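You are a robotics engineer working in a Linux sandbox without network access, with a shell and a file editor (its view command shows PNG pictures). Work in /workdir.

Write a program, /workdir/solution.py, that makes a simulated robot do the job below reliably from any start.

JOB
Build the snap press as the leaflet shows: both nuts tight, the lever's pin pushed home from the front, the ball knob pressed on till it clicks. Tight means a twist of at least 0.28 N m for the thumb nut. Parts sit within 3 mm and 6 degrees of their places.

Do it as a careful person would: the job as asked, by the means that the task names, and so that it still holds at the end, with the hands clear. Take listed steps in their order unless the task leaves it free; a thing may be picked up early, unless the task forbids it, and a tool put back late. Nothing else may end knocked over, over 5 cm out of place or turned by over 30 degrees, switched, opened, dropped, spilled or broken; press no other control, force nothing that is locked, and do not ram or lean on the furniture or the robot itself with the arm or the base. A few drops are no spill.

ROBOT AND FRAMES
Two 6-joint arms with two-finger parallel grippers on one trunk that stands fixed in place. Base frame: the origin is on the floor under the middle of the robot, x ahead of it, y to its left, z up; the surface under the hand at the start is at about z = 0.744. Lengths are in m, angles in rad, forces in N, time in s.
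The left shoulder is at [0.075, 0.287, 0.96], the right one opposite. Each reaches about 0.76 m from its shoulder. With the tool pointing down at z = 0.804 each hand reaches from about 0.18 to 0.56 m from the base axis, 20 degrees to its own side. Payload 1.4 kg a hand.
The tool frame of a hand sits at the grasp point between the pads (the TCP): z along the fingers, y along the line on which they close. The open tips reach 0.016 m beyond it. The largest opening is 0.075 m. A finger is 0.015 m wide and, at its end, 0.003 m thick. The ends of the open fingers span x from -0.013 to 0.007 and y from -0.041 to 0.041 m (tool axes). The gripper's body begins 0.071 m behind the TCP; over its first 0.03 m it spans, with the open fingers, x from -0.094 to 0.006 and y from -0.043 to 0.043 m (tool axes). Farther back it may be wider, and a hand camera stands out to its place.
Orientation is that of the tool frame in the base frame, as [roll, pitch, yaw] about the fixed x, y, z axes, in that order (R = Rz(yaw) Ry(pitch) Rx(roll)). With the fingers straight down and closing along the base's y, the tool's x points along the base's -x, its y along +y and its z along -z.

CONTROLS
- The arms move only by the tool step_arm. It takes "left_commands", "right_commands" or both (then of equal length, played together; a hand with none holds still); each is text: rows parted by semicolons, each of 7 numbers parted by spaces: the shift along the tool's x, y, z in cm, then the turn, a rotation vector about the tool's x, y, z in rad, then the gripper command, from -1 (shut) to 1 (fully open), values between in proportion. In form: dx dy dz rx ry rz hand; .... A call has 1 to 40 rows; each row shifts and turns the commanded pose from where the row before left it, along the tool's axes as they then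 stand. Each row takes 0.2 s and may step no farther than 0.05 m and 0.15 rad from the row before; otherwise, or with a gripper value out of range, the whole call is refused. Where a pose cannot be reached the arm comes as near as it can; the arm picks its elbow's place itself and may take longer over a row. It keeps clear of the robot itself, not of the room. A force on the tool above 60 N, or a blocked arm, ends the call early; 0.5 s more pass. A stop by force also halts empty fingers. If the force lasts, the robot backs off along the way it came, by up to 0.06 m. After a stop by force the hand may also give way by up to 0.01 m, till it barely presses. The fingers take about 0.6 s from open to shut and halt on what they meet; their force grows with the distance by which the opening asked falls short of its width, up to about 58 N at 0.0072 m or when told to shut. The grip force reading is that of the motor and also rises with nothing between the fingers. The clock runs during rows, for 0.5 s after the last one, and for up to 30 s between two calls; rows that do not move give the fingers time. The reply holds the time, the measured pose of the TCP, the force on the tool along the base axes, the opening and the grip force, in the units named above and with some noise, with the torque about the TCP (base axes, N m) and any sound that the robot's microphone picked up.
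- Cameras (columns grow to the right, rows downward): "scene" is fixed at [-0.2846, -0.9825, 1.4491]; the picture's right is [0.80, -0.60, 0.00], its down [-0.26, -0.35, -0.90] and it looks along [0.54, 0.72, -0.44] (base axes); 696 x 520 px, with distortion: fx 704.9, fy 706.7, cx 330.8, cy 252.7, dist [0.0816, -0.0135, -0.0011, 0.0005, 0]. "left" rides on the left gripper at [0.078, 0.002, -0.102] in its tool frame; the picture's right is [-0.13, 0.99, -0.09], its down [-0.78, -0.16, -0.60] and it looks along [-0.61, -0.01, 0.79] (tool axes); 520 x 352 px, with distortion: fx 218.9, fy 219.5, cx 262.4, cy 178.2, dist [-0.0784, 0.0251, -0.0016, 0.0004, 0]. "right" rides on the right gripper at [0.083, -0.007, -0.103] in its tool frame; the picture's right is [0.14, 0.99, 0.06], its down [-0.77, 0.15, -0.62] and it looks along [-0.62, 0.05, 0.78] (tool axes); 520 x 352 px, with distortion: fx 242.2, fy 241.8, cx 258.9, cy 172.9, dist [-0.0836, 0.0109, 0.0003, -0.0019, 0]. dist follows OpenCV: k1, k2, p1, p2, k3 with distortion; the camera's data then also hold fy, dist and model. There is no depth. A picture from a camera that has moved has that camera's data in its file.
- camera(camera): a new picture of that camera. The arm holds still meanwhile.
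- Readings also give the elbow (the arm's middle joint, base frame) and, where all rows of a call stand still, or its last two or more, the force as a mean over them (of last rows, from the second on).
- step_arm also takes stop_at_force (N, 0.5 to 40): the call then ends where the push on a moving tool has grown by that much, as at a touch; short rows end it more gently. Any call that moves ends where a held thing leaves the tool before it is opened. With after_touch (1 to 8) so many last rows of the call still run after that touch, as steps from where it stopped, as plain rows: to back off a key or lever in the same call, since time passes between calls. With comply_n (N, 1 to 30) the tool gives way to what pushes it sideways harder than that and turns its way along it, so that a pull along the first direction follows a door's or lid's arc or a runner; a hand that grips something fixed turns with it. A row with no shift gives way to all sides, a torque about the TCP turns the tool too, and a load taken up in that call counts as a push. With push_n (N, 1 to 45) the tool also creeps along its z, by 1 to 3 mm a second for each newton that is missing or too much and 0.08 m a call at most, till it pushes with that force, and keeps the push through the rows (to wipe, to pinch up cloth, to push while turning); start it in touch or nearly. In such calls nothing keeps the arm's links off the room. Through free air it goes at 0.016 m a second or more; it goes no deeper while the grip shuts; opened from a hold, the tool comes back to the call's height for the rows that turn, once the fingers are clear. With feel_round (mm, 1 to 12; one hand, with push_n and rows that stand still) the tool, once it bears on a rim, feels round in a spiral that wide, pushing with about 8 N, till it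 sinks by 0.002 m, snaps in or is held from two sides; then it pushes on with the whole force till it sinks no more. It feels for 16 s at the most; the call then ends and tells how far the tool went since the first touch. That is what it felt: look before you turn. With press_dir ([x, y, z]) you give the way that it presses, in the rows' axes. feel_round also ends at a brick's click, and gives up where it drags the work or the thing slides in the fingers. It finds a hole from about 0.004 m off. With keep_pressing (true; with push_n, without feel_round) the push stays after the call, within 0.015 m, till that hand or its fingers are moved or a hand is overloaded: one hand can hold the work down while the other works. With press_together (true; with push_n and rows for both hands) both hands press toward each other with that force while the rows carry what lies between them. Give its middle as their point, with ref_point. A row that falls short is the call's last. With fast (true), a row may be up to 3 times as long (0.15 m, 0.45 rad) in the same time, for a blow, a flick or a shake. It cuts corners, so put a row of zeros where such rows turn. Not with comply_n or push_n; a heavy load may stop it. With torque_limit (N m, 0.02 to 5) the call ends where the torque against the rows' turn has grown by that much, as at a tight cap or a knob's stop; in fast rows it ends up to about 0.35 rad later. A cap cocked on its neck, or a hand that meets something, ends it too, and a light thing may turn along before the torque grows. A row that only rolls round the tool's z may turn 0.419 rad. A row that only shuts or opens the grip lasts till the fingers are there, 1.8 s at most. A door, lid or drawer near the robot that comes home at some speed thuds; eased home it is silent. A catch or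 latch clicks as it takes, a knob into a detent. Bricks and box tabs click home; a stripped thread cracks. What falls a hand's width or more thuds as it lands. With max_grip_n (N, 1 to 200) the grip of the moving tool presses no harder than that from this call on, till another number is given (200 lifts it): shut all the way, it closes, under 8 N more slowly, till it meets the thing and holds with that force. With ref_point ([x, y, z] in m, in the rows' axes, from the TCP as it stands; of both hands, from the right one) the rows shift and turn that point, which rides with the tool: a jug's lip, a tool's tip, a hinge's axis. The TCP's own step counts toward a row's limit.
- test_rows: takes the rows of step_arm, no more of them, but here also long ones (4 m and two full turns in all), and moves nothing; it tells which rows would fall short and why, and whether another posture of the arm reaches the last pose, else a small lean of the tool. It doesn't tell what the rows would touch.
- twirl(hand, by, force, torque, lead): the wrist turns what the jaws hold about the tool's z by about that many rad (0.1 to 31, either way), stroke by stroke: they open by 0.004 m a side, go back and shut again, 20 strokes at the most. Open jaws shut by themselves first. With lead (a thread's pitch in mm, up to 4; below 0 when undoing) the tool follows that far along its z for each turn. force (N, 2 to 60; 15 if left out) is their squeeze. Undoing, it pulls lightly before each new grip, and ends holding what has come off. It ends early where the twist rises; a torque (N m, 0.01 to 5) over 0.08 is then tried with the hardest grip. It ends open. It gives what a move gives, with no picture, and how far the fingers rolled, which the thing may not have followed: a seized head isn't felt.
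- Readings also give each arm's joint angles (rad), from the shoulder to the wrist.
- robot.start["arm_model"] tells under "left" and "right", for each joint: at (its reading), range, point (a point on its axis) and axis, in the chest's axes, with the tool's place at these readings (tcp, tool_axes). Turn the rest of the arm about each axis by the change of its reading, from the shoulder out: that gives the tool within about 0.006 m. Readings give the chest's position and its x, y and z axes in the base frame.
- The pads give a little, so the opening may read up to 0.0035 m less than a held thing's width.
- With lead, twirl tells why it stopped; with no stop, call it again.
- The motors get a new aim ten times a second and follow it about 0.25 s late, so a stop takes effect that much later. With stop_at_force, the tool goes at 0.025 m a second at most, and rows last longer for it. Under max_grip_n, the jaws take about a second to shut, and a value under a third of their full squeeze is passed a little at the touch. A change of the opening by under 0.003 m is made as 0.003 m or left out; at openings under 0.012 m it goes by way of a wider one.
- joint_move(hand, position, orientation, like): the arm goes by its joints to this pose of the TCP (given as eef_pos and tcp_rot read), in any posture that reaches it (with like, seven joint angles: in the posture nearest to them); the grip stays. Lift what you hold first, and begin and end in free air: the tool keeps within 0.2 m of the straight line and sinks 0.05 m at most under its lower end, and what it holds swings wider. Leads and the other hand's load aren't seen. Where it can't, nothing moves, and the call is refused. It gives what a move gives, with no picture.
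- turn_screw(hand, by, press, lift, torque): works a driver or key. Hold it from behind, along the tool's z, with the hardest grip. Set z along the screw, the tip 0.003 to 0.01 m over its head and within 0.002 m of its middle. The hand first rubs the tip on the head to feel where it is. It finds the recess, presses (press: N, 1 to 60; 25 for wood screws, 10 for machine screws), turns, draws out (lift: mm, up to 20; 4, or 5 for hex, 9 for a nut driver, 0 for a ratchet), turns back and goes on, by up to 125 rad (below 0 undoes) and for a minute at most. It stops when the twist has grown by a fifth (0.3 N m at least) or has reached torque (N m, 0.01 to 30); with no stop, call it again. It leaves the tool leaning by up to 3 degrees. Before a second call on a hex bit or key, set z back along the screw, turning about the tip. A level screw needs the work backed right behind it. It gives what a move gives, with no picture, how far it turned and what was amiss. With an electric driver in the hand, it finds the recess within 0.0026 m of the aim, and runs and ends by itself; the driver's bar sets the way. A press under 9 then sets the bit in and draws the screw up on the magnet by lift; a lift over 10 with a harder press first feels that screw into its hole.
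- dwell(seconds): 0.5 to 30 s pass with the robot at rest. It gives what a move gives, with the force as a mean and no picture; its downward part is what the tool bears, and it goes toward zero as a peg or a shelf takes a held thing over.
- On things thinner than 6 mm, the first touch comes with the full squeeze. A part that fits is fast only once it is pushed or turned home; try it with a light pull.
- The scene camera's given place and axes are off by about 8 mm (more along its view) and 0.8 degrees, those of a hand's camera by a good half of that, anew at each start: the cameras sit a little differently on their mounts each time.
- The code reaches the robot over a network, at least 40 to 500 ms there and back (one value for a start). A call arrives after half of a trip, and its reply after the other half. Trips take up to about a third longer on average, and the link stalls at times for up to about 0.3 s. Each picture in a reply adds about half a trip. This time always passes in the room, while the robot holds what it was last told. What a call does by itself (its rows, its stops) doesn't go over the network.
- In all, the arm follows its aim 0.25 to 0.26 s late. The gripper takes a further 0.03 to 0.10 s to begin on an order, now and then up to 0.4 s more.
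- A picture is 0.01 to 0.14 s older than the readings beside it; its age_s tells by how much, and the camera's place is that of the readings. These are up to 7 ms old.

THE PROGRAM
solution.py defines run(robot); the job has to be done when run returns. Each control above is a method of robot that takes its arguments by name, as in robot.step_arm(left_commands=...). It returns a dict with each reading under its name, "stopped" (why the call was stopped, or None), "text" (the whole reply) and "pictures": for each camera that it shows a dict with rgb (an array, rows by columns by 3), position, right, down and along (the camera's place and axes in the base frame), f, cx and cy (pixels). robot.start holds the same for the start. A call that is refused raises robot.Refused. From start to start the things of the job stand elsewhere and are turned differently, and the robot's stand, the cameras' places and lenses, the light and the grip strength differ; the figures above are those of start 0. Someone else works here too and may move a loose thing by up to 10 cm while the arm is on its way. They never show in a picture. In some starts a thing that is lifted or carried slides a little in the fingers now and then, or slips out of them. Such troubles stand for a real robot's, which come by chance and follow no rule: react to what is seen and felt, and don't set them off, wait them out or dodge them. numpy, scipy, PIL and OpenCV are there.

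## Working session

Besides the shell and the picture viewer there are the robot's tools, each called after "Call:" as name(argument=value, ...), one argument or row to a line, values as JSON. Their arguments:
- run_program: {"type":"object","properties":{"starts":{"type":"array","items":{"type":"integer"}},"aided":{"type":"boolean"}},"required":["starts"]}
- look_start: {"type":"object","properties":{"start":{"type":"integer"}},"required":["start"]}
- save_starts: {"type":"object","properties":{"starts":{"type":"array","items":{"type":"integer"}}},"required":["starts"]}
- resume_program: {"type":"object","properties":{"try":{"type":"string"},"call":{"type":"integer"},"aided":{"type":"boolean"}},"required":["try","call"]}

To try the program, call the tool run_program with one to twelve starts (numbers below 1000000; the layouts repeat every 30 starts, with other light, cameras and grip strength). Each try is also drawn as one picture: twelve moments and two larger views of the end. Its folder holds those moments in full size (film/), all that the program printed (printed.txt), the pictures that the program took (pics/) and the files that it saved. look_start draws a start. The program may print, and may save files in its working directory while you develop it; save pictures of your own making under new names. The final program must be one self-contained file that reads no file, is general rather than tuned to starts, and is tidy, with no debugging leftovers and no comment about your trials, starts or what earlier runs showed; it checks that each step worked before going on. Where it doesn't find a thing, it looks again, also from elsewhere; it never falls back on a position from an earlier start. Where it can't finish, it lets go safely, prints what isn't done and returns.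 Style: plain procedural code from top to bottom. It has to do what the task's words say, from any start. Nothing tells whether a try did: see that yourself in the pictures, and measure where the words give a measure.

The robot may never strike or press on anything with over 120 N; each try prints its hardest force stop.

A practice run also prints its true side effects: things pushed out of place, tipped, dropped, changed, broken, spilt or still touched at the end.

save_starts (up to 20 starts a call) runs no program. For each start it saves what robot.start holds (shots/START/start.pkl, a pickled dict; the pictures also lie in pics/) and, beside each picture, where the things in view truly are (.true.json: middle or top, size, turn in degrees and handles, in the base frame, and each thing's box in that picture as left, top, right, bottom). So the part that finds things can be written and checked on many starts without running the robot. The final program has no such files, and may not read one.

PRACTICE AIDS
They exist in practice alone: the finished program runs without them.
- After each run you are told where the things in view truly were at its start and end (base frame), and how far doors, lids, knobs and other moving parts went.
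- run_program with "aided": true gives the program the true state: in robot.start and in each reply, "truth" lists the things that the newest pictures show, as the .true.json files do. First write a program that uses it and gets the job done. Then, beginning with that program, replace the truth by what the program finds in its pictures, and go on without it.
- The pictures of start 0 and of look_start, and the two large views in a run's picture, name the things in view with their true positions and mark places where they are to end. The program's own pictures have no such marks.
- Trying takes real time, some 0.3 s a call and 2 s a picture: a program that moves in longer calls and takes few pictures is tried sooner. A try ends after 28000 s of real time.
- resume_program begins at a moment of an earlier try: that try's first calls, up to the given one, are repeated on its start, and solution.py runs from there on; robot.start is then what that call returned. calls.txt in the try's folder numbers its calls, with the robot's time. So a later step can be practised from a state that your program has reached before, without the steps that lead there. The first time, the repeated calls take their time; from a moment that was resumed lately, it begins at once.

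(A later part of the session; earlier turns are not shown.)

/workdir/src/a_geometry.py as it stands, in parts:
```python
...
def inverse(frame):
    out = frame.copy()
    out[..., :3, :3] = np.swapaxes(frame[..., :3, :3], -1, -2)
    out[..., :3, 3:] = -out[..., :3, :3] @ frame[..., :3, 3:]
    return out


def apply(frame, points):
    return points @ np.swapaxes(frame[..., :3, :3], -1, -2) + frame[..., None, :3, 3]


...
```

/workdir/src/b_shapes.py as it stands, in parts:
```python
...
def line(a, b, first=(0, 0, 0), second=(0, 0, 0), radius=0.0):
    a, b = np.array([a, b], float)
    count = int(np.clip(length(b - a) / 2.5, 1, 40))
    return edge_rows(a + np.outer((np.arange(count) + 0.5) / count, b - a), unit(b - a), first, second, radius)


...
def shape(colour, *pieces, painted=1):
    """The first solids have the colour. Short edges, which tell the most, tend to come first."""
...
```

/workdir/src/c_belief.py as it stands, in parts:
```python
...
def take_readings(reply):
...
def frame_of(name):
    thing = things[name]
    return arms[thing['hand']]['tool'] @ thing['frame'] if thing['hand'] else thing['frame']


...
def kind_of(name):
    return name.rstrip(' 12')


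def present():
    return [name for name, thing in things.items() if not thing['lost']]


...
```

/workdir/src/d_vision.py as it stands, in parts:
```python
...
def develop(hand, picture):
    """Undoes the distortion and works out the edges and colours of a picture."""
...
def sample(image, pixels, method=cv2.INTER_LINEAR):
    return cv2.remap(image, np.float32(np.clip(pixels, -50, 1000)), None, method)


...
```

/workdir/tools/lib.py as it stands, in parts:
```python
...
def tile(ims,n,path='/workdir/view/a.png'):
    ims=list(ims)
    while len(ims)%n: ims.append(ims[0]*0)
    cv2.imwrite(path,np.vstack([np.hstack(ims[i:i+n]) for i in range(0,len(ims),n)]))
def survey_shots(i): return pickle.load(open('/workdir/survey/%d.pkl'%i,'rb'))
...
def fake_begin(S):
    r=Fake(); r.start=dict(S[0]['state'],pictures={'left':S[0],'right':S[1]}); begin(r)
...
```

```bash
cd /workdir; cat src/e_search.py src/f_motion.py tools/lib.py tools/ed.py tools/d1.py tools/par.sh; cat solution.py
```

```text
# ---------------------------------------------------------------- finding things

# How each kind may rest on the table (mm), and by how much its height, tilt and size may differ from that.
LYING = turn(EX, 90)
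SEARCH_ROUNDS = ((3.5, 0.6, 40), (2.8, 0.7, 25), (2, 0.6, 16), (1.6, 0.45, 10), (1.3, 0.3, 7), (1, 0.2, 4), (0.8, 0.15, 3), (0.7, 0.08, 1))
ALIKE = {'yellow': 'wood'}
RESTS = {
    'base': ([pose()], (0.012, 3, 3, 0)),
    'leaflet': ([pose()], (0, 0, 0, 0.04)),
    'rack': ([pose()], (0.002, 0, 0, 0)),
    'peg board': ([pose()], (0.002, 0, 0, 0)),
    'parts board': ([pose()], (0.002, 0, 0, 0.05)),
    'other board': ([pose()], (0.002, 0, 0, 0.05)),
    'die table': ([shift(z=2)], (0.004, 3, 3, 0)),
    'fence': ([pose(), shift(z=8) @ turn(EY, 90)], (0.002, 1, 1, 0)),
    'guide bar': ([shift(z=18), pose()], (0.003, 2, 1, 0)),
    'head': ([shift(z=9), shift(z=18) @ turn(EY, 90), shift(z=18) @ turn(EY, -90)], (0.008, 7, 4, 0)),
    'lever': ([shift(z=27), shift(z=23) @ turn(EY, 90), shift(z=6) @ turn(EY, 90)], (0.003, 3, 2, 0)),
    'knob': ([pose()], (0.002, 0, 0, 0)),
    'lower die': ([shift(z=9) @ turn(EX, 68), shift(z=11) @ turn(EX, 180)], (0.003, 8, 0, 0)),
    'spring': ([pose(), shift(z=10) @ LYING], (0.004, 2, 2, 0)),
    'nut': ([pose(), shift(z=13) @ LYING], (0.004, 2, 2, 0)),
    'ram': ([shift(z=10) @ turn(EX, 94)], (0.003, 5, 0, 0)),
    'pin': ([shift(z=9) @ LYING], (0.003, 6, 0, 0)),
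}


def prepare_search(shot, colour):
    """Marks what the known things hide, and which edges and colour they account for."""
    unlike = [name for name, thing in things.items() if thing['shape']['colour'] not in (colour, 'paper', ALIKE.get(colour))]
    shot['new colour'] = shot['colours'][colour] * np.where(depth_map(shot, all_bodies(unlike)) < 0.99, np.float32(0.5), 1)
    shot['depth'] = depth_map(shot, all_bodies() + shot['grippers']) * shot['clear']
    known = np.zeros(CANVAS[::-1], np.uint8)
    for name in present():
        frame, size = inverse(shot['camera']) @ frame_of(name), things[name]['size']
        _, pixels, _, facing = outline(things[name]['shape']['edges'], frame, size, shot['f'])
        known[tuple(np.clip(pixels[facing].round(), 0, CANVAS - 1).astype(int).T[::-1])] = 1
    shot['new lines'] = shot['lines'] * (1 - np.float32(0.7) * cv2.dilate(known, np.ones((5, 5))))[..., None]


def likeness(kind, shots, frames, sizes, blur=None, count=60):
    """How well a kind, set at each of the frames, agrees with the pictures in colour and (given a blur) in edges."""
    form, frames = SHAPES[kind], np.float32(frames)
    inside, edges = np.float32(form['inside'][:count // 6] * MM), np.float32(form['edges'][:count])
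    colour, colour_count, lines, line_count = 0, 0.5 * len(inside), 0, 0.4 * len(edges)
    for shot in shots:
        seen_as = np.float32(inverse(shot['camera'])) @ frames
        points = apply(seen_as, inside)
        pixels = points[..., :2] / np.maximum(points[..., 2:], 0.02) * shot['f'] + np.float32(CANVAS / 2)
        shown = points[..., 2] < sample(shot['depth'], pixels, cv2.INTER_NEAREST) + 0.015
        if not shown.any():
            continue
        colour += (sample(shot['new colour'], pixels) * shown).sum(1)
        colour_count += shown.sum(1)
        if blur:
            points, pixels, normals, shown = outline(edges, seen_as, sizes, shot['f'])
            shown &= points[..., 2] < sample(shot['depth'], pixels, cv2.INTER_NEAREST) + 0.015
            lines += ((sample(cv2.GaussianBlur(shot['new lines'], (0, 0), blur), pixels) * doubled(normals)).sum(2) * shown).sum(1)
            line_count += shown.sum(1)
    return (0.15 + 0.85 * colour / colour_count) * (lines / line_count if blur else 1) + np.zeros(len(frames))


def best_apart(merit, marks, count):
    """The best entries whose marks lie at least 1 apart."""
    merit, chosen = merit.copy(), []
    while len(chosen) < count and merit.max() > -1:
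        chosen.append(merit.argmax())
        merit[length(marks - marks[chosen[-1]]) < 1] = -1
    return chosen


def search(kind, shots, low, high, level, size, yaws=range(0, 360, 12), height=None):
    """The frame, size and likeness of the best match of a kind within a rectangle of the table."""
    rests, (rise, roll, pitch, growth) = RESTS[kind]
    if height:
        rests, rise, roll, pitch = [shift(z=height)], 0.001, 0, 0
    middle = pose(SHAPES[kind]['middle'] * MM)
    rests = scaled(np.array(rests), size) @ middle
    rests[:, :2, 3] = 0
    spots = shift(*RANDOM.uniform(low, high, (int(np.prod(np.subtract(high, low)) * 25000) + 200, 2)).T, level)
    merit = likeness(kind, shots, spots @ turn(EZ, RANDOM.choice(yaws, len(spots))) @ rests[0] @ inverse(middle), size)
    spots = spots[best_apart(merit, spots[:, :2, 3] / 0.008, min(3000 // len(yaws), 400))]
    spot, yaw = grid(range(len(spots)), yaws)
    frames = spots[spot] @ turn(EZ, yaw) @ rests[np.maximum(RANDOM.integers(-1, len(rests), len(spot)), 0)]
    sizes, kept = np.full(len(frames), size), 0
    swing = min(0.008 / (length(SHAPES[kind]['high'] - SHAPES[kind]['low']) * MM / 2), 0.2)
    for blur, spread, count in SEARCH_ROUNDS:
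        noise = RANDOM.normal(size=(len(frames), 7)) * [0.008, 0.008, rise, roll * DEG, pitch * DEG, swing, growth] * spread
        noise[:kept] = 0
        frames = nudged(frames, noise[:, :6] * [1, 1, 1, 0, 0, 1]) @ pose(rotvec=noise[:, 3:6] * [1, 1, 0])
        frames[kept::7] = nudged(frames[kept::7], np.r_[np.zeros(5), np.pi * (len(yaws) > 20)])
        frames[kept:] = frames[kept:] @ shift(y=RANDOM.standard_cauchy(len(frames) - kept).clip(-10, 10) * 0.003 * spread)
        sizes = np.clip(sizes + noise[:, 6], size - 3 * growth, size + 3 * growth)
        merit = likeness(kind, shots, frames @ inverse(middle), sizes, blur, int(np.clip(220 / blur, 60, 220)))
        best = best_apart(merit, np.c_[frames[:, :2, 3] / 0.015, frames[:, :3, 1] * 5, frames[:, 2, 0] * 1.5], count)
        frames, sizes, kept = np.tile(frames[best], (800 // count, 1, 1)), np.tile(sizes[best], 800 // count), len(best)
    return frames[0] @ inverse(middle), sizes[0], merit.max()


def find(name, shots, low, high, least=0.12, **options):
    """Looks for a thing in a rectangle of the table, given from the middle of the base."""
    base, kind = things['base'], kind_of(name)
    if name in things:
        things[name]['lost'] = True
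    for shot in shots:
        prepare_search(shot, SHAPES[kind]['colour'])
    middle = base['frame'][:2, 3]
    rise, roll, pitch, growth = RESTS[kind][1]
    frame, size, merit = search(kind, shots, middle + low, middle + high, table_height(), 1.0 if growth else base['size'], **options)
    if merit > least:
        slopes = slopes_of('base', frame[:3, 3])
        slopes[6] *= not growth
        believe(name, frame, size, slopes, doubt_of(2, 0.3, 1, 0) if 'height' in options else doubt_of(3, 2 * (roll > 0), 0.4 * roll, 2, growth / 2))
    return merit


def find_base(hand, shots):
    """Finds the base while the arm's errors are still unknown, and takes their first measure from it."""
    found = []
    for shot in shots:
        shot['depth'], shot['new lines'], shot['new colour'] = np.float32(shot['clear']), shot['lines'], shot['colours']['green']
        found.append(search('base', [shot], (0.3, -0.2), (0.62, 0.32), 0.74, 0.97, yaws=(-9, -3, 3, 9)) + (shot,))
    frame, size, merit, shot = max(found, key=lambda entry: entry[2])
    if merit < 0.07:
        return False
    seen_as = inverse(shot['camera']) @ frame
    if 'base' not in things:
        believe('base', shift(*frame[:2, 3], 0.74), size, np.zeros((7, len(state['spread']))), doubt_of(50, 8, 0, 6, 0.03))
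    take_readings(shot['readings'])
    frame = camera_frame(hand) @ scaled(seen_as, things['base']['size'] / size / MM)
    slopes = slopes_of('base') - camera_slopes(hand, frame[:3, 3])
    slopes[:3] -= np.outer(frame[:3, 3] - camera_frame(hand)[:3, 3], slopes[6])
    fuse(slopes[:6], difference(frame, frame_of('base')), doubt_of(3, 3, 1.5, 1.5)[:6])
    return (fit_thing(shot, 'base') or 0) > 0.4, merit


# ---------------------------------------------------------------- moving
# A joint rests anywhere within its friction's play around its command. So commands lead the wanted
# angles by a bias and by that play, both of which are learnt from the moves made in free air.

FRICTION = np.array([0.003, 0.009, 0.009, 0.005, 0.005, 0.005])


def begin_motion():
    for arm in arms.values():
        arm.update(aim=arm['read'], opening=OPEN, bias=np.zeros(6), friction=FRICTION.copy(), heading=np.zeros(6))


def joints_wanted(hand, tool):
    """The joint readings at which the tool truly has this pose."""
    errors = arms[hand]['errors']
    step = errors[10:16] + errors[17:23] + np.zeros(tool.shape[:-2] + (6,))
    step[..., :3] += np.cross(errors[13:16], tool[..., :3, 3] - FOOT[hand])
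    return joints_for(hand, nudged(tool, -step)) - arms[hand]['to_joints'] @ errors


def command(hand, aims, **options):
    """Sends commanded tool poses as rows."""
    arm, rows = arms[hand], []
    for aim in aims:
        step = difference(aim, arm['aim'])
        count = int(max(length(step[:3]) / 0.048, length(step[3:]) / 0.145)) + 1
        for _ in range(count):
            local = in_axes_of(arm['aim'])[:6, :6] @ step / count
            rows.append(' '.join('%.6f' % value for value in (*local[:3] * 100, *local[3:], 2 * arm['opening'] / OPEN - 1)))
            arm['aim'] = nudged(arm['aim'], step / count)
    for first in range(0, len(rows), 40):
        reply = state['robot'].step_arm(**{hand + '_commands': ';'.join(rows[first:first + 40])}, **options)
        take_readings(reply)
        if reply['stopped'] or 'out of reach' in reply['text']:
            arm['aim'] = arm['read']
            return False
    return True


def follow(hand, path, **options):
    """Takes the joints through these readings, one a row."""
    arm, aims = arms[hand], []
    before = last = arm['joints']
    for joints in path:
        arm['heading'] = np.where(np.abs(joints - last) > 0.0003, np.sign(joints - last), 0)
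        aims.append(joints + arm['bias'] + arm['heading'] * arm['friction'])
        last = joints
    if not command(hand, tool_at(hand, np.array(aims + aims[-1:])), **options):
        return False
    short = last - arm['joints']
    arm['bias'] = np.clip(arm['bias'] + 0.7 * short, -0.04, 0.04)
    arm['friction'] = np.clip(arm['friction'] + 0.15 * short * arm['heading'], 0.2 * FRICTION, 3 * FRICTION)
    return True


def between(start, end, stride):
    count = int(np.max(np.abs(end - start) / stride)) + 1
    return start + np.outer(np.arange(1, count + 1) / count, end - start)


"""dev: loads the source parts into one namespace"""
import glob,pickle,sys,time,os
for _f in sorted(glob.glob('/workdir/src/*.py')): exec(compile(open(_f).read(),_f,'exec'))
np.set_printoptions(precision=3,suppress=True,linewidth=200)
def tile(ims,n,path='/workdir/view/a.png'):
    ims=list(ims)
    while len(ims)%n: ims.append(ims[0]*0)
    cv2.imwrite(path,np.vstack([np.hstack(ims[i:i+n]) for i in range(0,len(ims),n)]))
def survey_shots(i): return pickle.load(open('/workdir/survey/%d.pkl'%i,'rb'))
def readpose(r,h): return pose(r[h+'_eef_pos'],Rotation.from_euler('xyz',r[h+'_tcp_rot']).as_rotvec())
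def campose(p):
    M=np.eye(4); u,_,v=np.linalg.svd(np.c_[p['right'],p['down'],p['along']]); M[:3,:3]=u@v; M[:3,3]=p['position']; return M
def truth_of(S):
    out=[]
    for p in S:
        for t in p.get('truth') or []:
            if not any(o['name']==t['name'] and np.linalg.norm(np.subtract(o['centre'],t['centre']))<0.01 for o in out): out.append(t)
    return out
def draw(shot,k=2,names=None,extra=None):
    im=cv2.resize(np.uint8(np.clip(shot['rgb'][:,:,::-1],0,255)),None,fx=k,fy=k,interpolation=cv2.INTER_CUBIC)
    def dots(u,col):
        for a in u: cv2.circle(im,tuple(np.round(((a+.5)*k-.5)*8).astype(int).tolist()),5,col,-1,cv2.LINE_AA,3)
    for n in (present() if names is None else names):
        t=things[n]; e=visible_edges(shot,t['shape']['edges'],frame_of(n),t['size'],all_bodies())
        if len(e): dots(outline(e,inverse(shot['camera'])@frame_of(n),t['size'],shot['f'])[1],(0,255,255) if shot['seen'].get(n,1)>0.4 else (255,0,255))
    if extra is not None: dots(extra,(255,255,0))
    return np.ascontiguousarray(im[::-1,::-1])
class Fake: pass
def fake_begin(S):
    r=Fake(); r.start=dict(S[0]['state'],pictures={'left':S[0],'right':S[1]}); begin(r)
def plot(series,w=520,h=260,title=''):
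    im=np.full((h,w,3),255,np.uint8); lo=min(np.min(y) for y,_,_ in series); hi=max(np.max(y) for y,_,_ in series)+1e-9
    cv2.line(im,(0,int(h-10-(0-lo)/(hi-lo)*(h-20))),(w,int(h-10-(0-lo)/(hi-lo)*(h-20))),(220,220,220))
    for y,c,t in series:
        P=np.c_[np.linspace(5,w-5,len(y)),h-10-(np.array(y)-lo)/(hi-lo)*(h-20)].astype(np.int32); cv2.polylines(im,[P],False,[(0,0,255),(0,160,0),(255,0,0),(200,0,200),(0,170,220),(0,0,0)][c],t,cv2.LINE_AA)
    cv2.putText(im,'%s %.1f..%.1f'%(title,lo,hi),(4,12),0,.45,(0,0,0)); return im
import glob
def sub(a,b,count=1):
    hits=[f for f in sorted(glob.glob('/workdir/src/*.py')) if a in open(f).read()]
    n=sum(open(f).read().count(a) for f in hits)
    if n!=count: print('!! %d matches: %s'%(n,a[:70])); return
    for f in hits: s=open(f).read(); open(f,'w').write(s.replace(a,b))
def func(text):
    """replaces the top-level function of the same name"""
    import re
    text=text.strip('\n')+'\n\n\n'; name=re.match(r'def (\w+)',text).group(1)
    for f in sorted(glob.glob('/workdir/src/*.py')):
        s=open(f).read(); m=re.search(r'^def %s\(.*?(?=^\S|\Z)'%name,s,re.S|re.M)
        if m: open(f,'w').write(s[:m.start()]+text+s[m.end():]); return
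    print('!! no function',name)
from lib import *
TN={'die table':'die table','fence':'edge fence','guide bar':'guide bar','head':'press head','lever':'press lever','knob':'ball knob','rack':'pin rack','peg board':'peg board','parts board':'parts board','leaflet':'leaflet','spring':'return spring','nut':'thumb nut','lower die':'lower die','pin':'pivot pin','ram':'ram'}
PEG=('spring 1','spring 2','nut 1','nut 2')
def err(n,T):
    sh=things[n]['shape']; c=apply(frame_of(n),((sh['low']+sh['high'])/2*MM*things[n]['size'])[None])[0]
    if kind_of(n)=='leaflet': c=placed(n,shift(98,0,135))[:3,3]
    d=[c-t['centre'] for t in T if t['name']==TN.get(kind_of(n))]
    return min(d,key=length)*1000 if d else np.zeros(3)*np.nan
def refit(shots,names=None):
    for s in shots:
        take_readings(s['readings'])
        for n in names or present():
            if kind_of(n) not in('leaflet','parts board','other board'): fit_thing(s,n)
def detect(i):
    S=survey_shots(i); fake_begin(S); shots=[]
    for p in S[:12]:
        take_readings(p['state']); s=develop(p['name'],p); fit_fingers(s); s['camera']=camera_frame(p['name']); shots.append(s)
    M={}
    for k,h in enumerate(HANDS): M[h]=find_base(h,[shots[8+k],shots[10+k]])
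    order=[shots[j] for j in(10,11,8,9,6,7,0,1,2,3,4,5)]
    refit(order); L=shots[0::2]; R=shots[1::2]
    for n,sh,lo,hi,o in(('leaflet 1',shots[2:6]+shots[8:],(0.06,-0.12),(0.18,0.06),dict(yaws=(-6,-2,2,6))),('leaflet 2',R,(0.0,-0.76),(0.2,-0.62),dict(yaws=(-6,-2,2,6))),
        *[(n,R,(-0.14,-0.45),(0.06,-0.1),dict(height=24,yaws=[0])) for n in PEG[:2]],('peg board',R,None,None,{}),*[(n,R,None,None,dict(height=24,yaws=[0])) for n in PEG[2:]],('rack',R,(-0.02,-0.4),(0.15,-0.15),{}),*[(n,R,None,None,dict(height=36,yaws=[0])) for n in('lower die','ram','pin')],('parts board',L,(-0.15,0.12),(0.1,0.42),{}),('other board',R,(-0.18,-0.65),(0.08,-0.38),{}),(None,)*5,
        ('head',L,(-0.2,-0.1),(0.35,0.55),{}),('guide bar',L,(-0.2,0),(0.35,0.55),{}),('lever',L,(-0.2,0),(0.35,0.55),{}),('die table',L,(-0.2,-0.1),(0.35,0.55),{}),('fence',R,(-0.2,-0.6),(0.35,0),{}),('knob',R,(-0.2,-0.45),(0.35,0),{})):
        if n is None: refit(order); continue
        if lo is None:
            c,w=(np.mean([frame_of(k)[:2,3] for k in PEG[:2]],0),np.array([0.02,0.05])) if n=='peg board' else (frame_of(b:='peg board' if n in PEG else 'rack')[:2,3],np.abs(frame_of(b)[:2,1])*(SHAPES[b]['high'][1]-22)*MM+0.005)
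            c=c-frame_of('base')[:2,3]; lo,hi=c-w,c+w
        M[n]=find(n,sh,lo,hi,least=0,**o)
    refit(order)
    return S,shots,M
if __name__=='__main__':
    for i in eval(sys.argv[1]):
        t0=time.time(); S,shots,M=detect(i); T=truth_of(S)
        print(i,'%.0fs'%(time.time()-t0),'s%.3f'%(things['base']['size']-max([t for t in T if t['name']=='guide bar'][0]['size'])/.176),' '.join('%s%.2f'%(h[0],M[h][1]*M[h][0]) for h in HANDS),' '.join('%s%.0f%s'%(n[:2],M[n]*100,'!%.0f'%e if e>(16 if n[:3] not in('lea','peg','par') else 18) and n!='leaflet 2' else '') for n in present() if n in M for e in [length(err(n,T)-err('rack',T))]),flush=True)
        tile([draw(shots[j],1.15) for j in(0,10,3)],3,'/workdir/view/d%d.png'%i)
        pickle.dump((arms,things,state['spread']),open('/workdir/survey/w%d.pkl'%i,'wb'))
#!/bin/bash
# par.sh script  : runs even and odd layouts side by side
export OMP_NUM_THREADS=1 OPENBLAS_NUM_THREADS=1; cd /workdir/tools
python $1 "range(0,30,2)" $2 > /tmp/o0 2>&1 & python $1 "range(1,30,2)" $2 > /tmp/o1 2>&1; wait; cat /tmp/o0 /tmp/o1 | sort -s -n -k1,1
import sys; sys.path.insert(0,'/workdir/tools')
from lib import *
def run(robot):
    begin(robot); begin_motion(); L={}
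    h='right'; a=arms[h]; G=shift(0.45,-0.1,0.93)@pointing(25,28); q=joints_for(h,G)
    command(h,tool_at(h,between(a['joints'],q,0.08)))
    J=jacobian(h,q); Ji=np.linalg.inv(J); I=np.eye(6)
    for name,d in(('j6',I[5]*.002),('j4',I[3]*.002),('j3',I[2]*.002),('j2',I[1]*.002),('j1',I[0]*.001),('rz',Ji[:,5]*.002),('z',Ji[:,2]*.0007)):
        L[name]=[]
        for k in [*range(0,13),*range(11,-13,-1),*range(-11,1)]:
            command(h,tool_at(h,np.array([q+k*d]))); L[name].append((q+k*d,a['joints'],a['force'],a['torque']))
    pickle.dump((q,L),open('L.pkl','wb'))
```

View /workdir/start0/pics/000_scene.png

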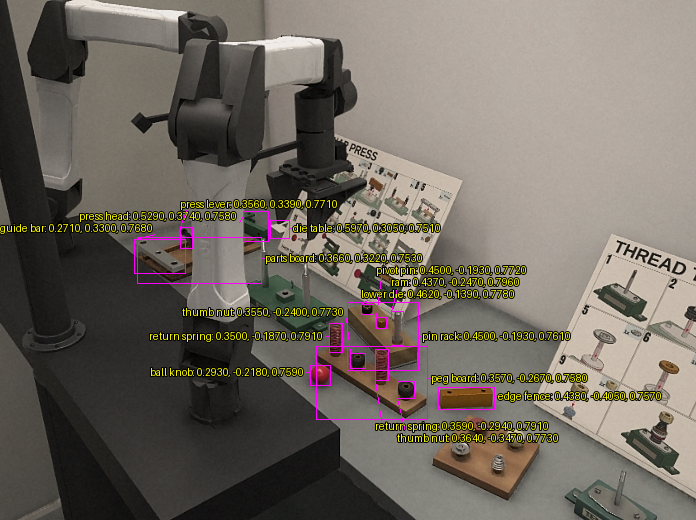

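```bash
cd /workdir; ls start0/pics runs view | head -120; ls shots | head -40; cat tools/tab.py
```

```text
runs:
002_start1
004_start2
005_start2
006_start2
007_start2
007_start5
008_start2
009_start2
010_start0
010_start1
010_start10
010_start11
010_start2
010_start3
010_start4
010_start5
010_start6
010_start7
010_start8
010_start9
011_start12
011_start13
011_start14
011_start15
011_start16
011_start17
011_start18
011_start19
011_start20
012_start21
012_start22
012_start23
012_start24
012_start25
012_start26
012_start27
012_start28
012_start29
013_start2
013_start5
014_start5

start0/pics:
000_left.json
000_left.png
000_right.json
000_right.png
000_scene.json
000_scene.png

view:
a.png
b.png
d0.png
d1.png
d10.png
d11.png
d12.png
d13.png
d14.png
d15.png
d16.png
d17.png
d18.png
d19.png
d2.png
d20.png
d21.png
d22.png
d23.png
d24.png
d25.png
d26.png
d27.png
d28.png
d29.png
d3.png
d4.png
d5.png
d6.png
d7.png
d8.png
d9.png
fit6.pkl
fit6b.pkl
fit6c.pkl
0
1
10
11
12
13
14
15
16
17
18
19
2
20
21
22
23
24
25
26
27
28
29
3
30
31
32
33
4
5
6
60
61
62
63
7
8
9
import json,sys,glob,os,collections
def truth(s):
    d={}
    for c in ('scene','left','right'):
        for t in json.load(open(f'shots/{s}/pics/000_{c}.true.json'))['things']:
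            d[(t['name'],tuple(t['centre']))]=t
    return list(d.values())
if __name__=='__main__':
    S=sorted(int(x) for x in os.listdir('shots'))
    for n in sys.argv[1:]:
        print(n)
        for s in S:
            for t in truth(s):
                if t['name']==n: print(s,t['centre'],t['size'],t['yaw'],t['tilt'],t['foot_top_z'],{k:v for k,v in t.items() if k not in('name','centre','size','yaw','tilt','foot_top_z','box')} or '')
    print(collections.Counter(t['name'] for s in S for t in truth(s)))
```

View /workdir/view/d5.png

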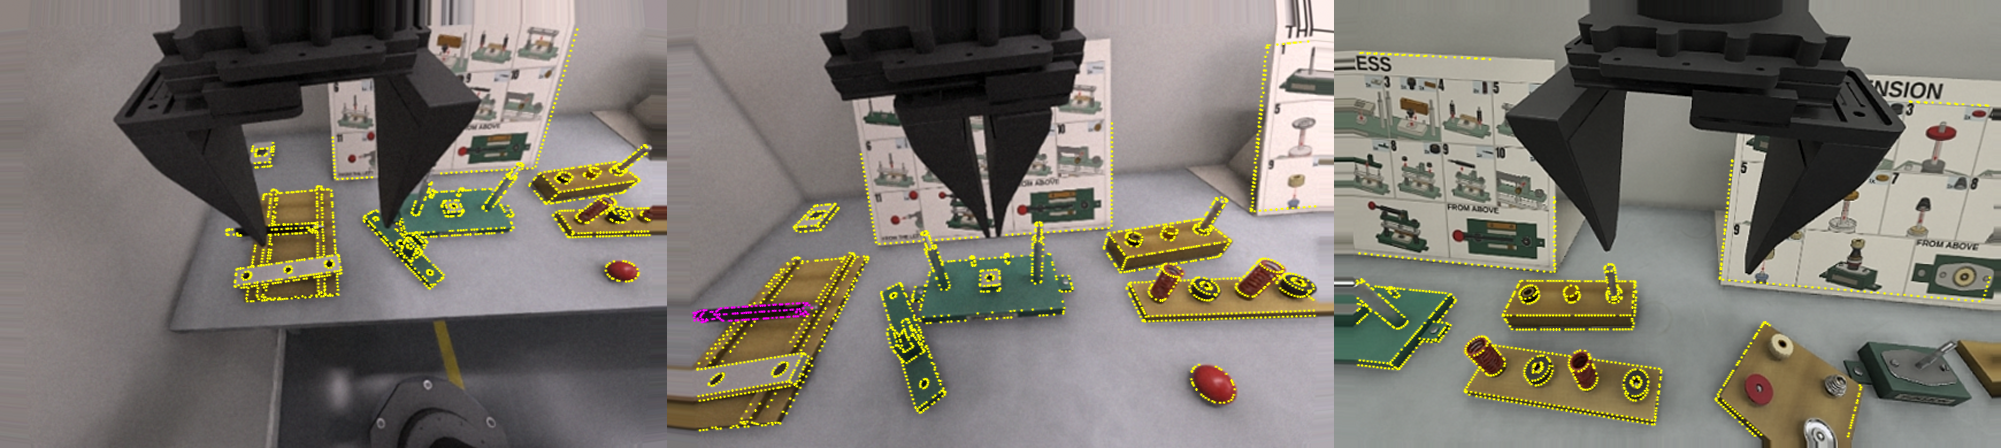

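```bash
cd /workdir; cat > tools/top.py <<'E'
from lib import *
def load(i):
    a,t,s=pickle.load(open('/workdir/survey/w%d.pkl'%i,'rb')); arms.clear(); arms.update(a); things.clear(); things.update(t); state['spread']=s
    for n,t in things.items(): t['shape']=SHAPES[kind_of(n)]
COL=dict(green=(60,140,40),white=(200,120,120),dark=(30,30,30),yellow=(0,170,220),red=(0,0,230),steel=(150,150,150),wood=(80,130,190),paper=(200,200,200))
def topview(k=420):
    im=np.full((int(.62*k),int(1.15*k),3),255,np.uint8)
    px=lambda P:np.c_[(0.62-P[:,1])*k,(0.8-P[:,0])*k].astype(int)
    for h in HANDS:
        for r in(.48,.61,.67): cv2.circle(im,tuple(px(FOOT[h][None])[0].tolist()),int(r*k),(235,220,220),1)
    for n in present():
        t=things[n]
        for u in px(apply(frame_of(n),t['shape']['edges'][:,:3]*MM*t['size'])): cv2.circle(im,tuple(u.tolist()),6 if n=='knob' else 0,COL[t['shape']['colour']],-1)
    return im
if __name__=='__main__':
    ims=[]
    for i in eval(sys.argv[1]):
        load(i); im=topview(330); cv2.putText(im,str(i),(4,14),0,.5,(0,0,0)); cv2.rectangle(im,(0,0),im.shape[1::-1],(0,0,0)); ims.append(im)
    tile(ims,5)
E
cd tools; python top.py "range(30)"
```

```text
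(no output)
```

View /workdir/view/a.png

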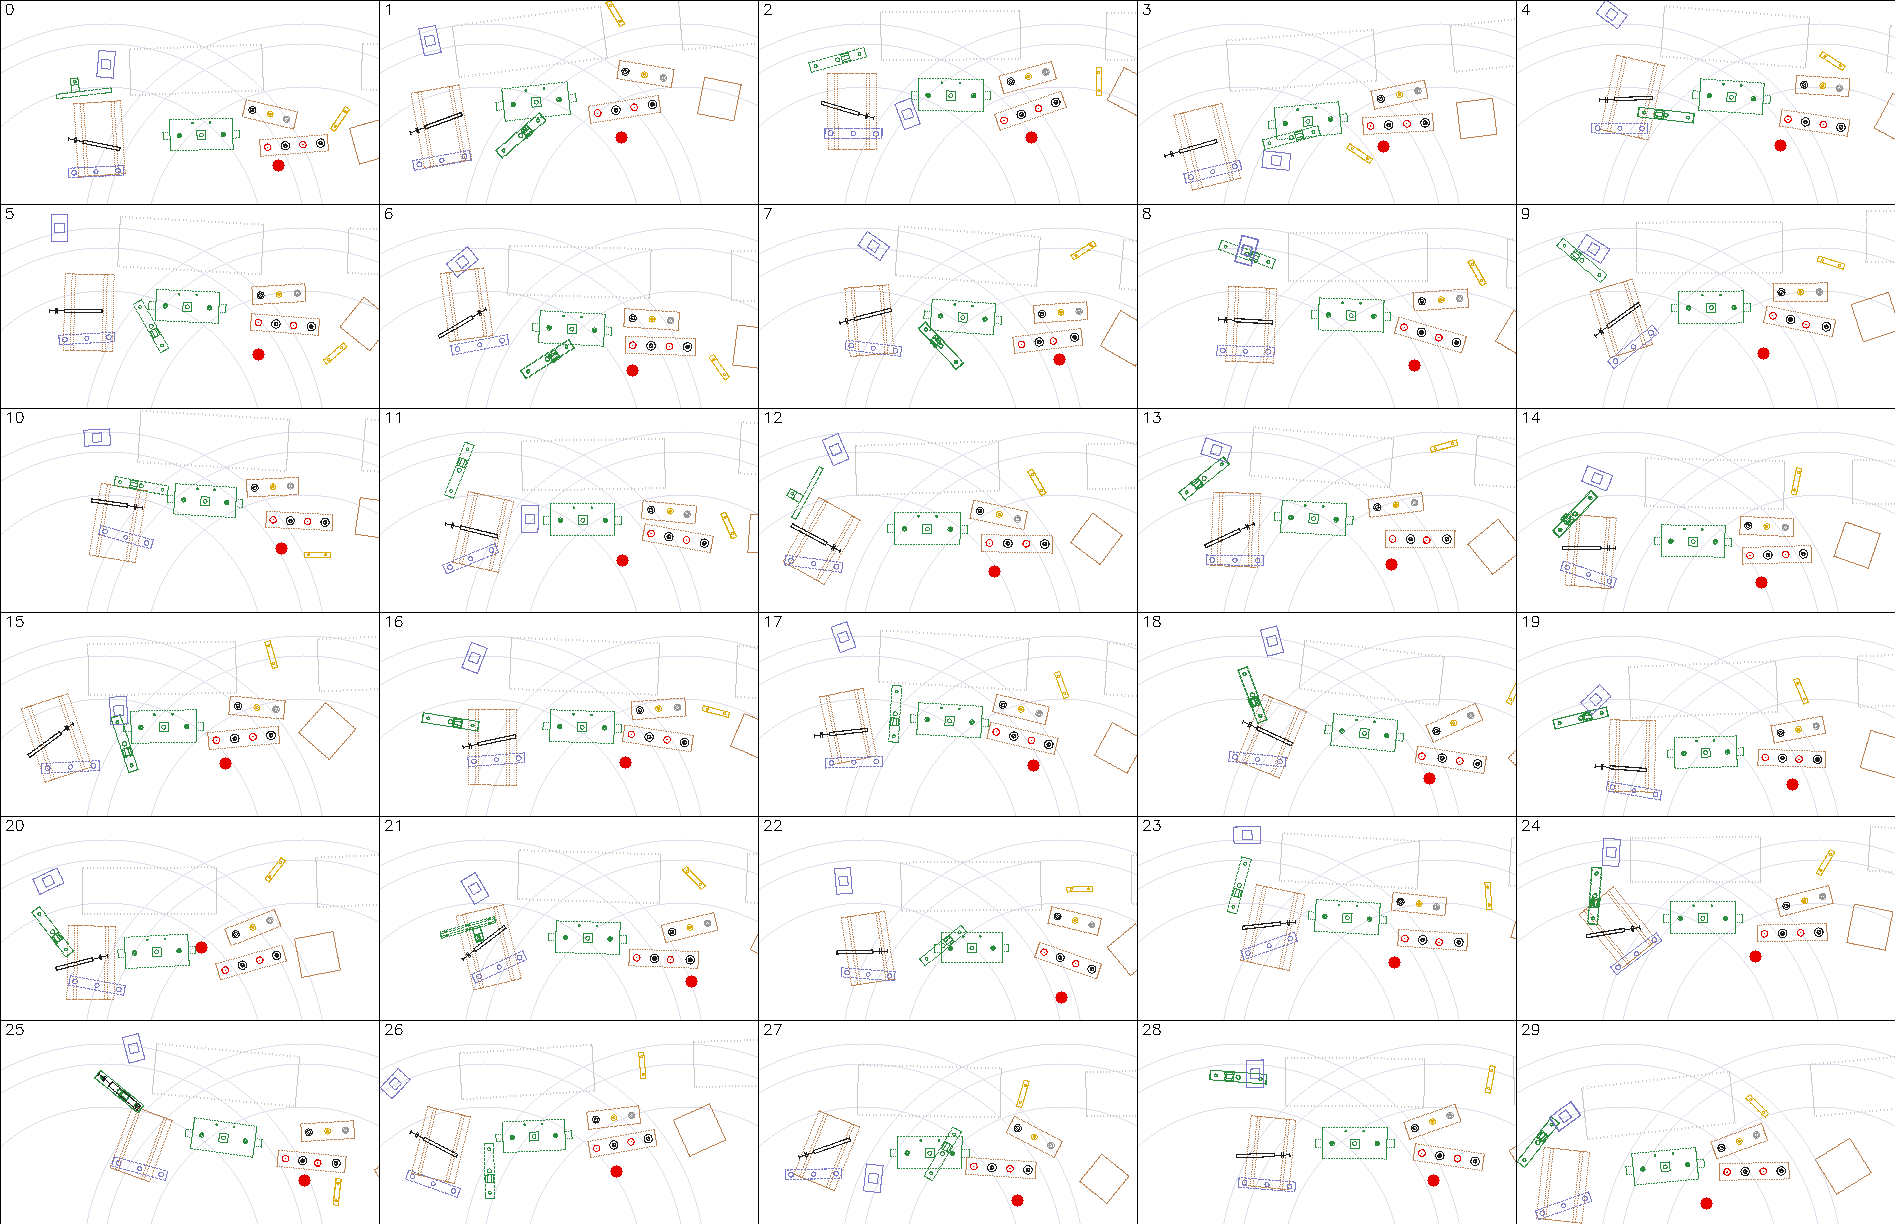

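```bash
cd /workdir/tools; cat > m1.py <<'E'
from top import *
ims=[]
for i in range(30):
    S=survey_shots(i); fake_begin(S); load(i); b=frame_of('base')[:3,3]
    k=300; X,Y=np.meshgrid(np.arange(.5,-.36,-1/k),np.arange(.75,-.3,-1/k),indexing='ij'); P=np.c_[X.ravel(),Y.ravel(),0*X.ravel()]+b
    acc=np.zeros(X.shape+(3,)); w=np.zeros(X.shape)+1e-6
    for p in S[0:12:2]:
        take_readings(p['state']); s=develop(p['name'],p); c=apply(inverse(s['camera']),P); u=(c[:,:2]/np.maximum(c[:,2:],.01)*s['f']+CANVAS/2).reshape(X.shape+(2,))
        m=sample(np.float32(s['clear']),u); acc+=sample(s['rgb'],u)*m[...,None]; w+=m
    im=np.uint8(np.clip(acc/w[...,None],0,255))[:,:,::-1].copy()
    cv2.line(im,(int((.75-.52)*k),0),(int((.75-.52)*k),999),(0,0,255)); cv2.line(im,(0,int((.5+.18)*k)),(999,int((.5+.18)*k)),(0,0,255));cv2.line(im,(0,int((.5-.35)*k)),(999,int((.5-.35)*k)),(0,0,255)); cv2.putText(im,str(i),(4,14),0,.5,(0,255,255)); ims.append(im)
tile(ims,6)
E
python m1.py
```

```text
(no output)
```

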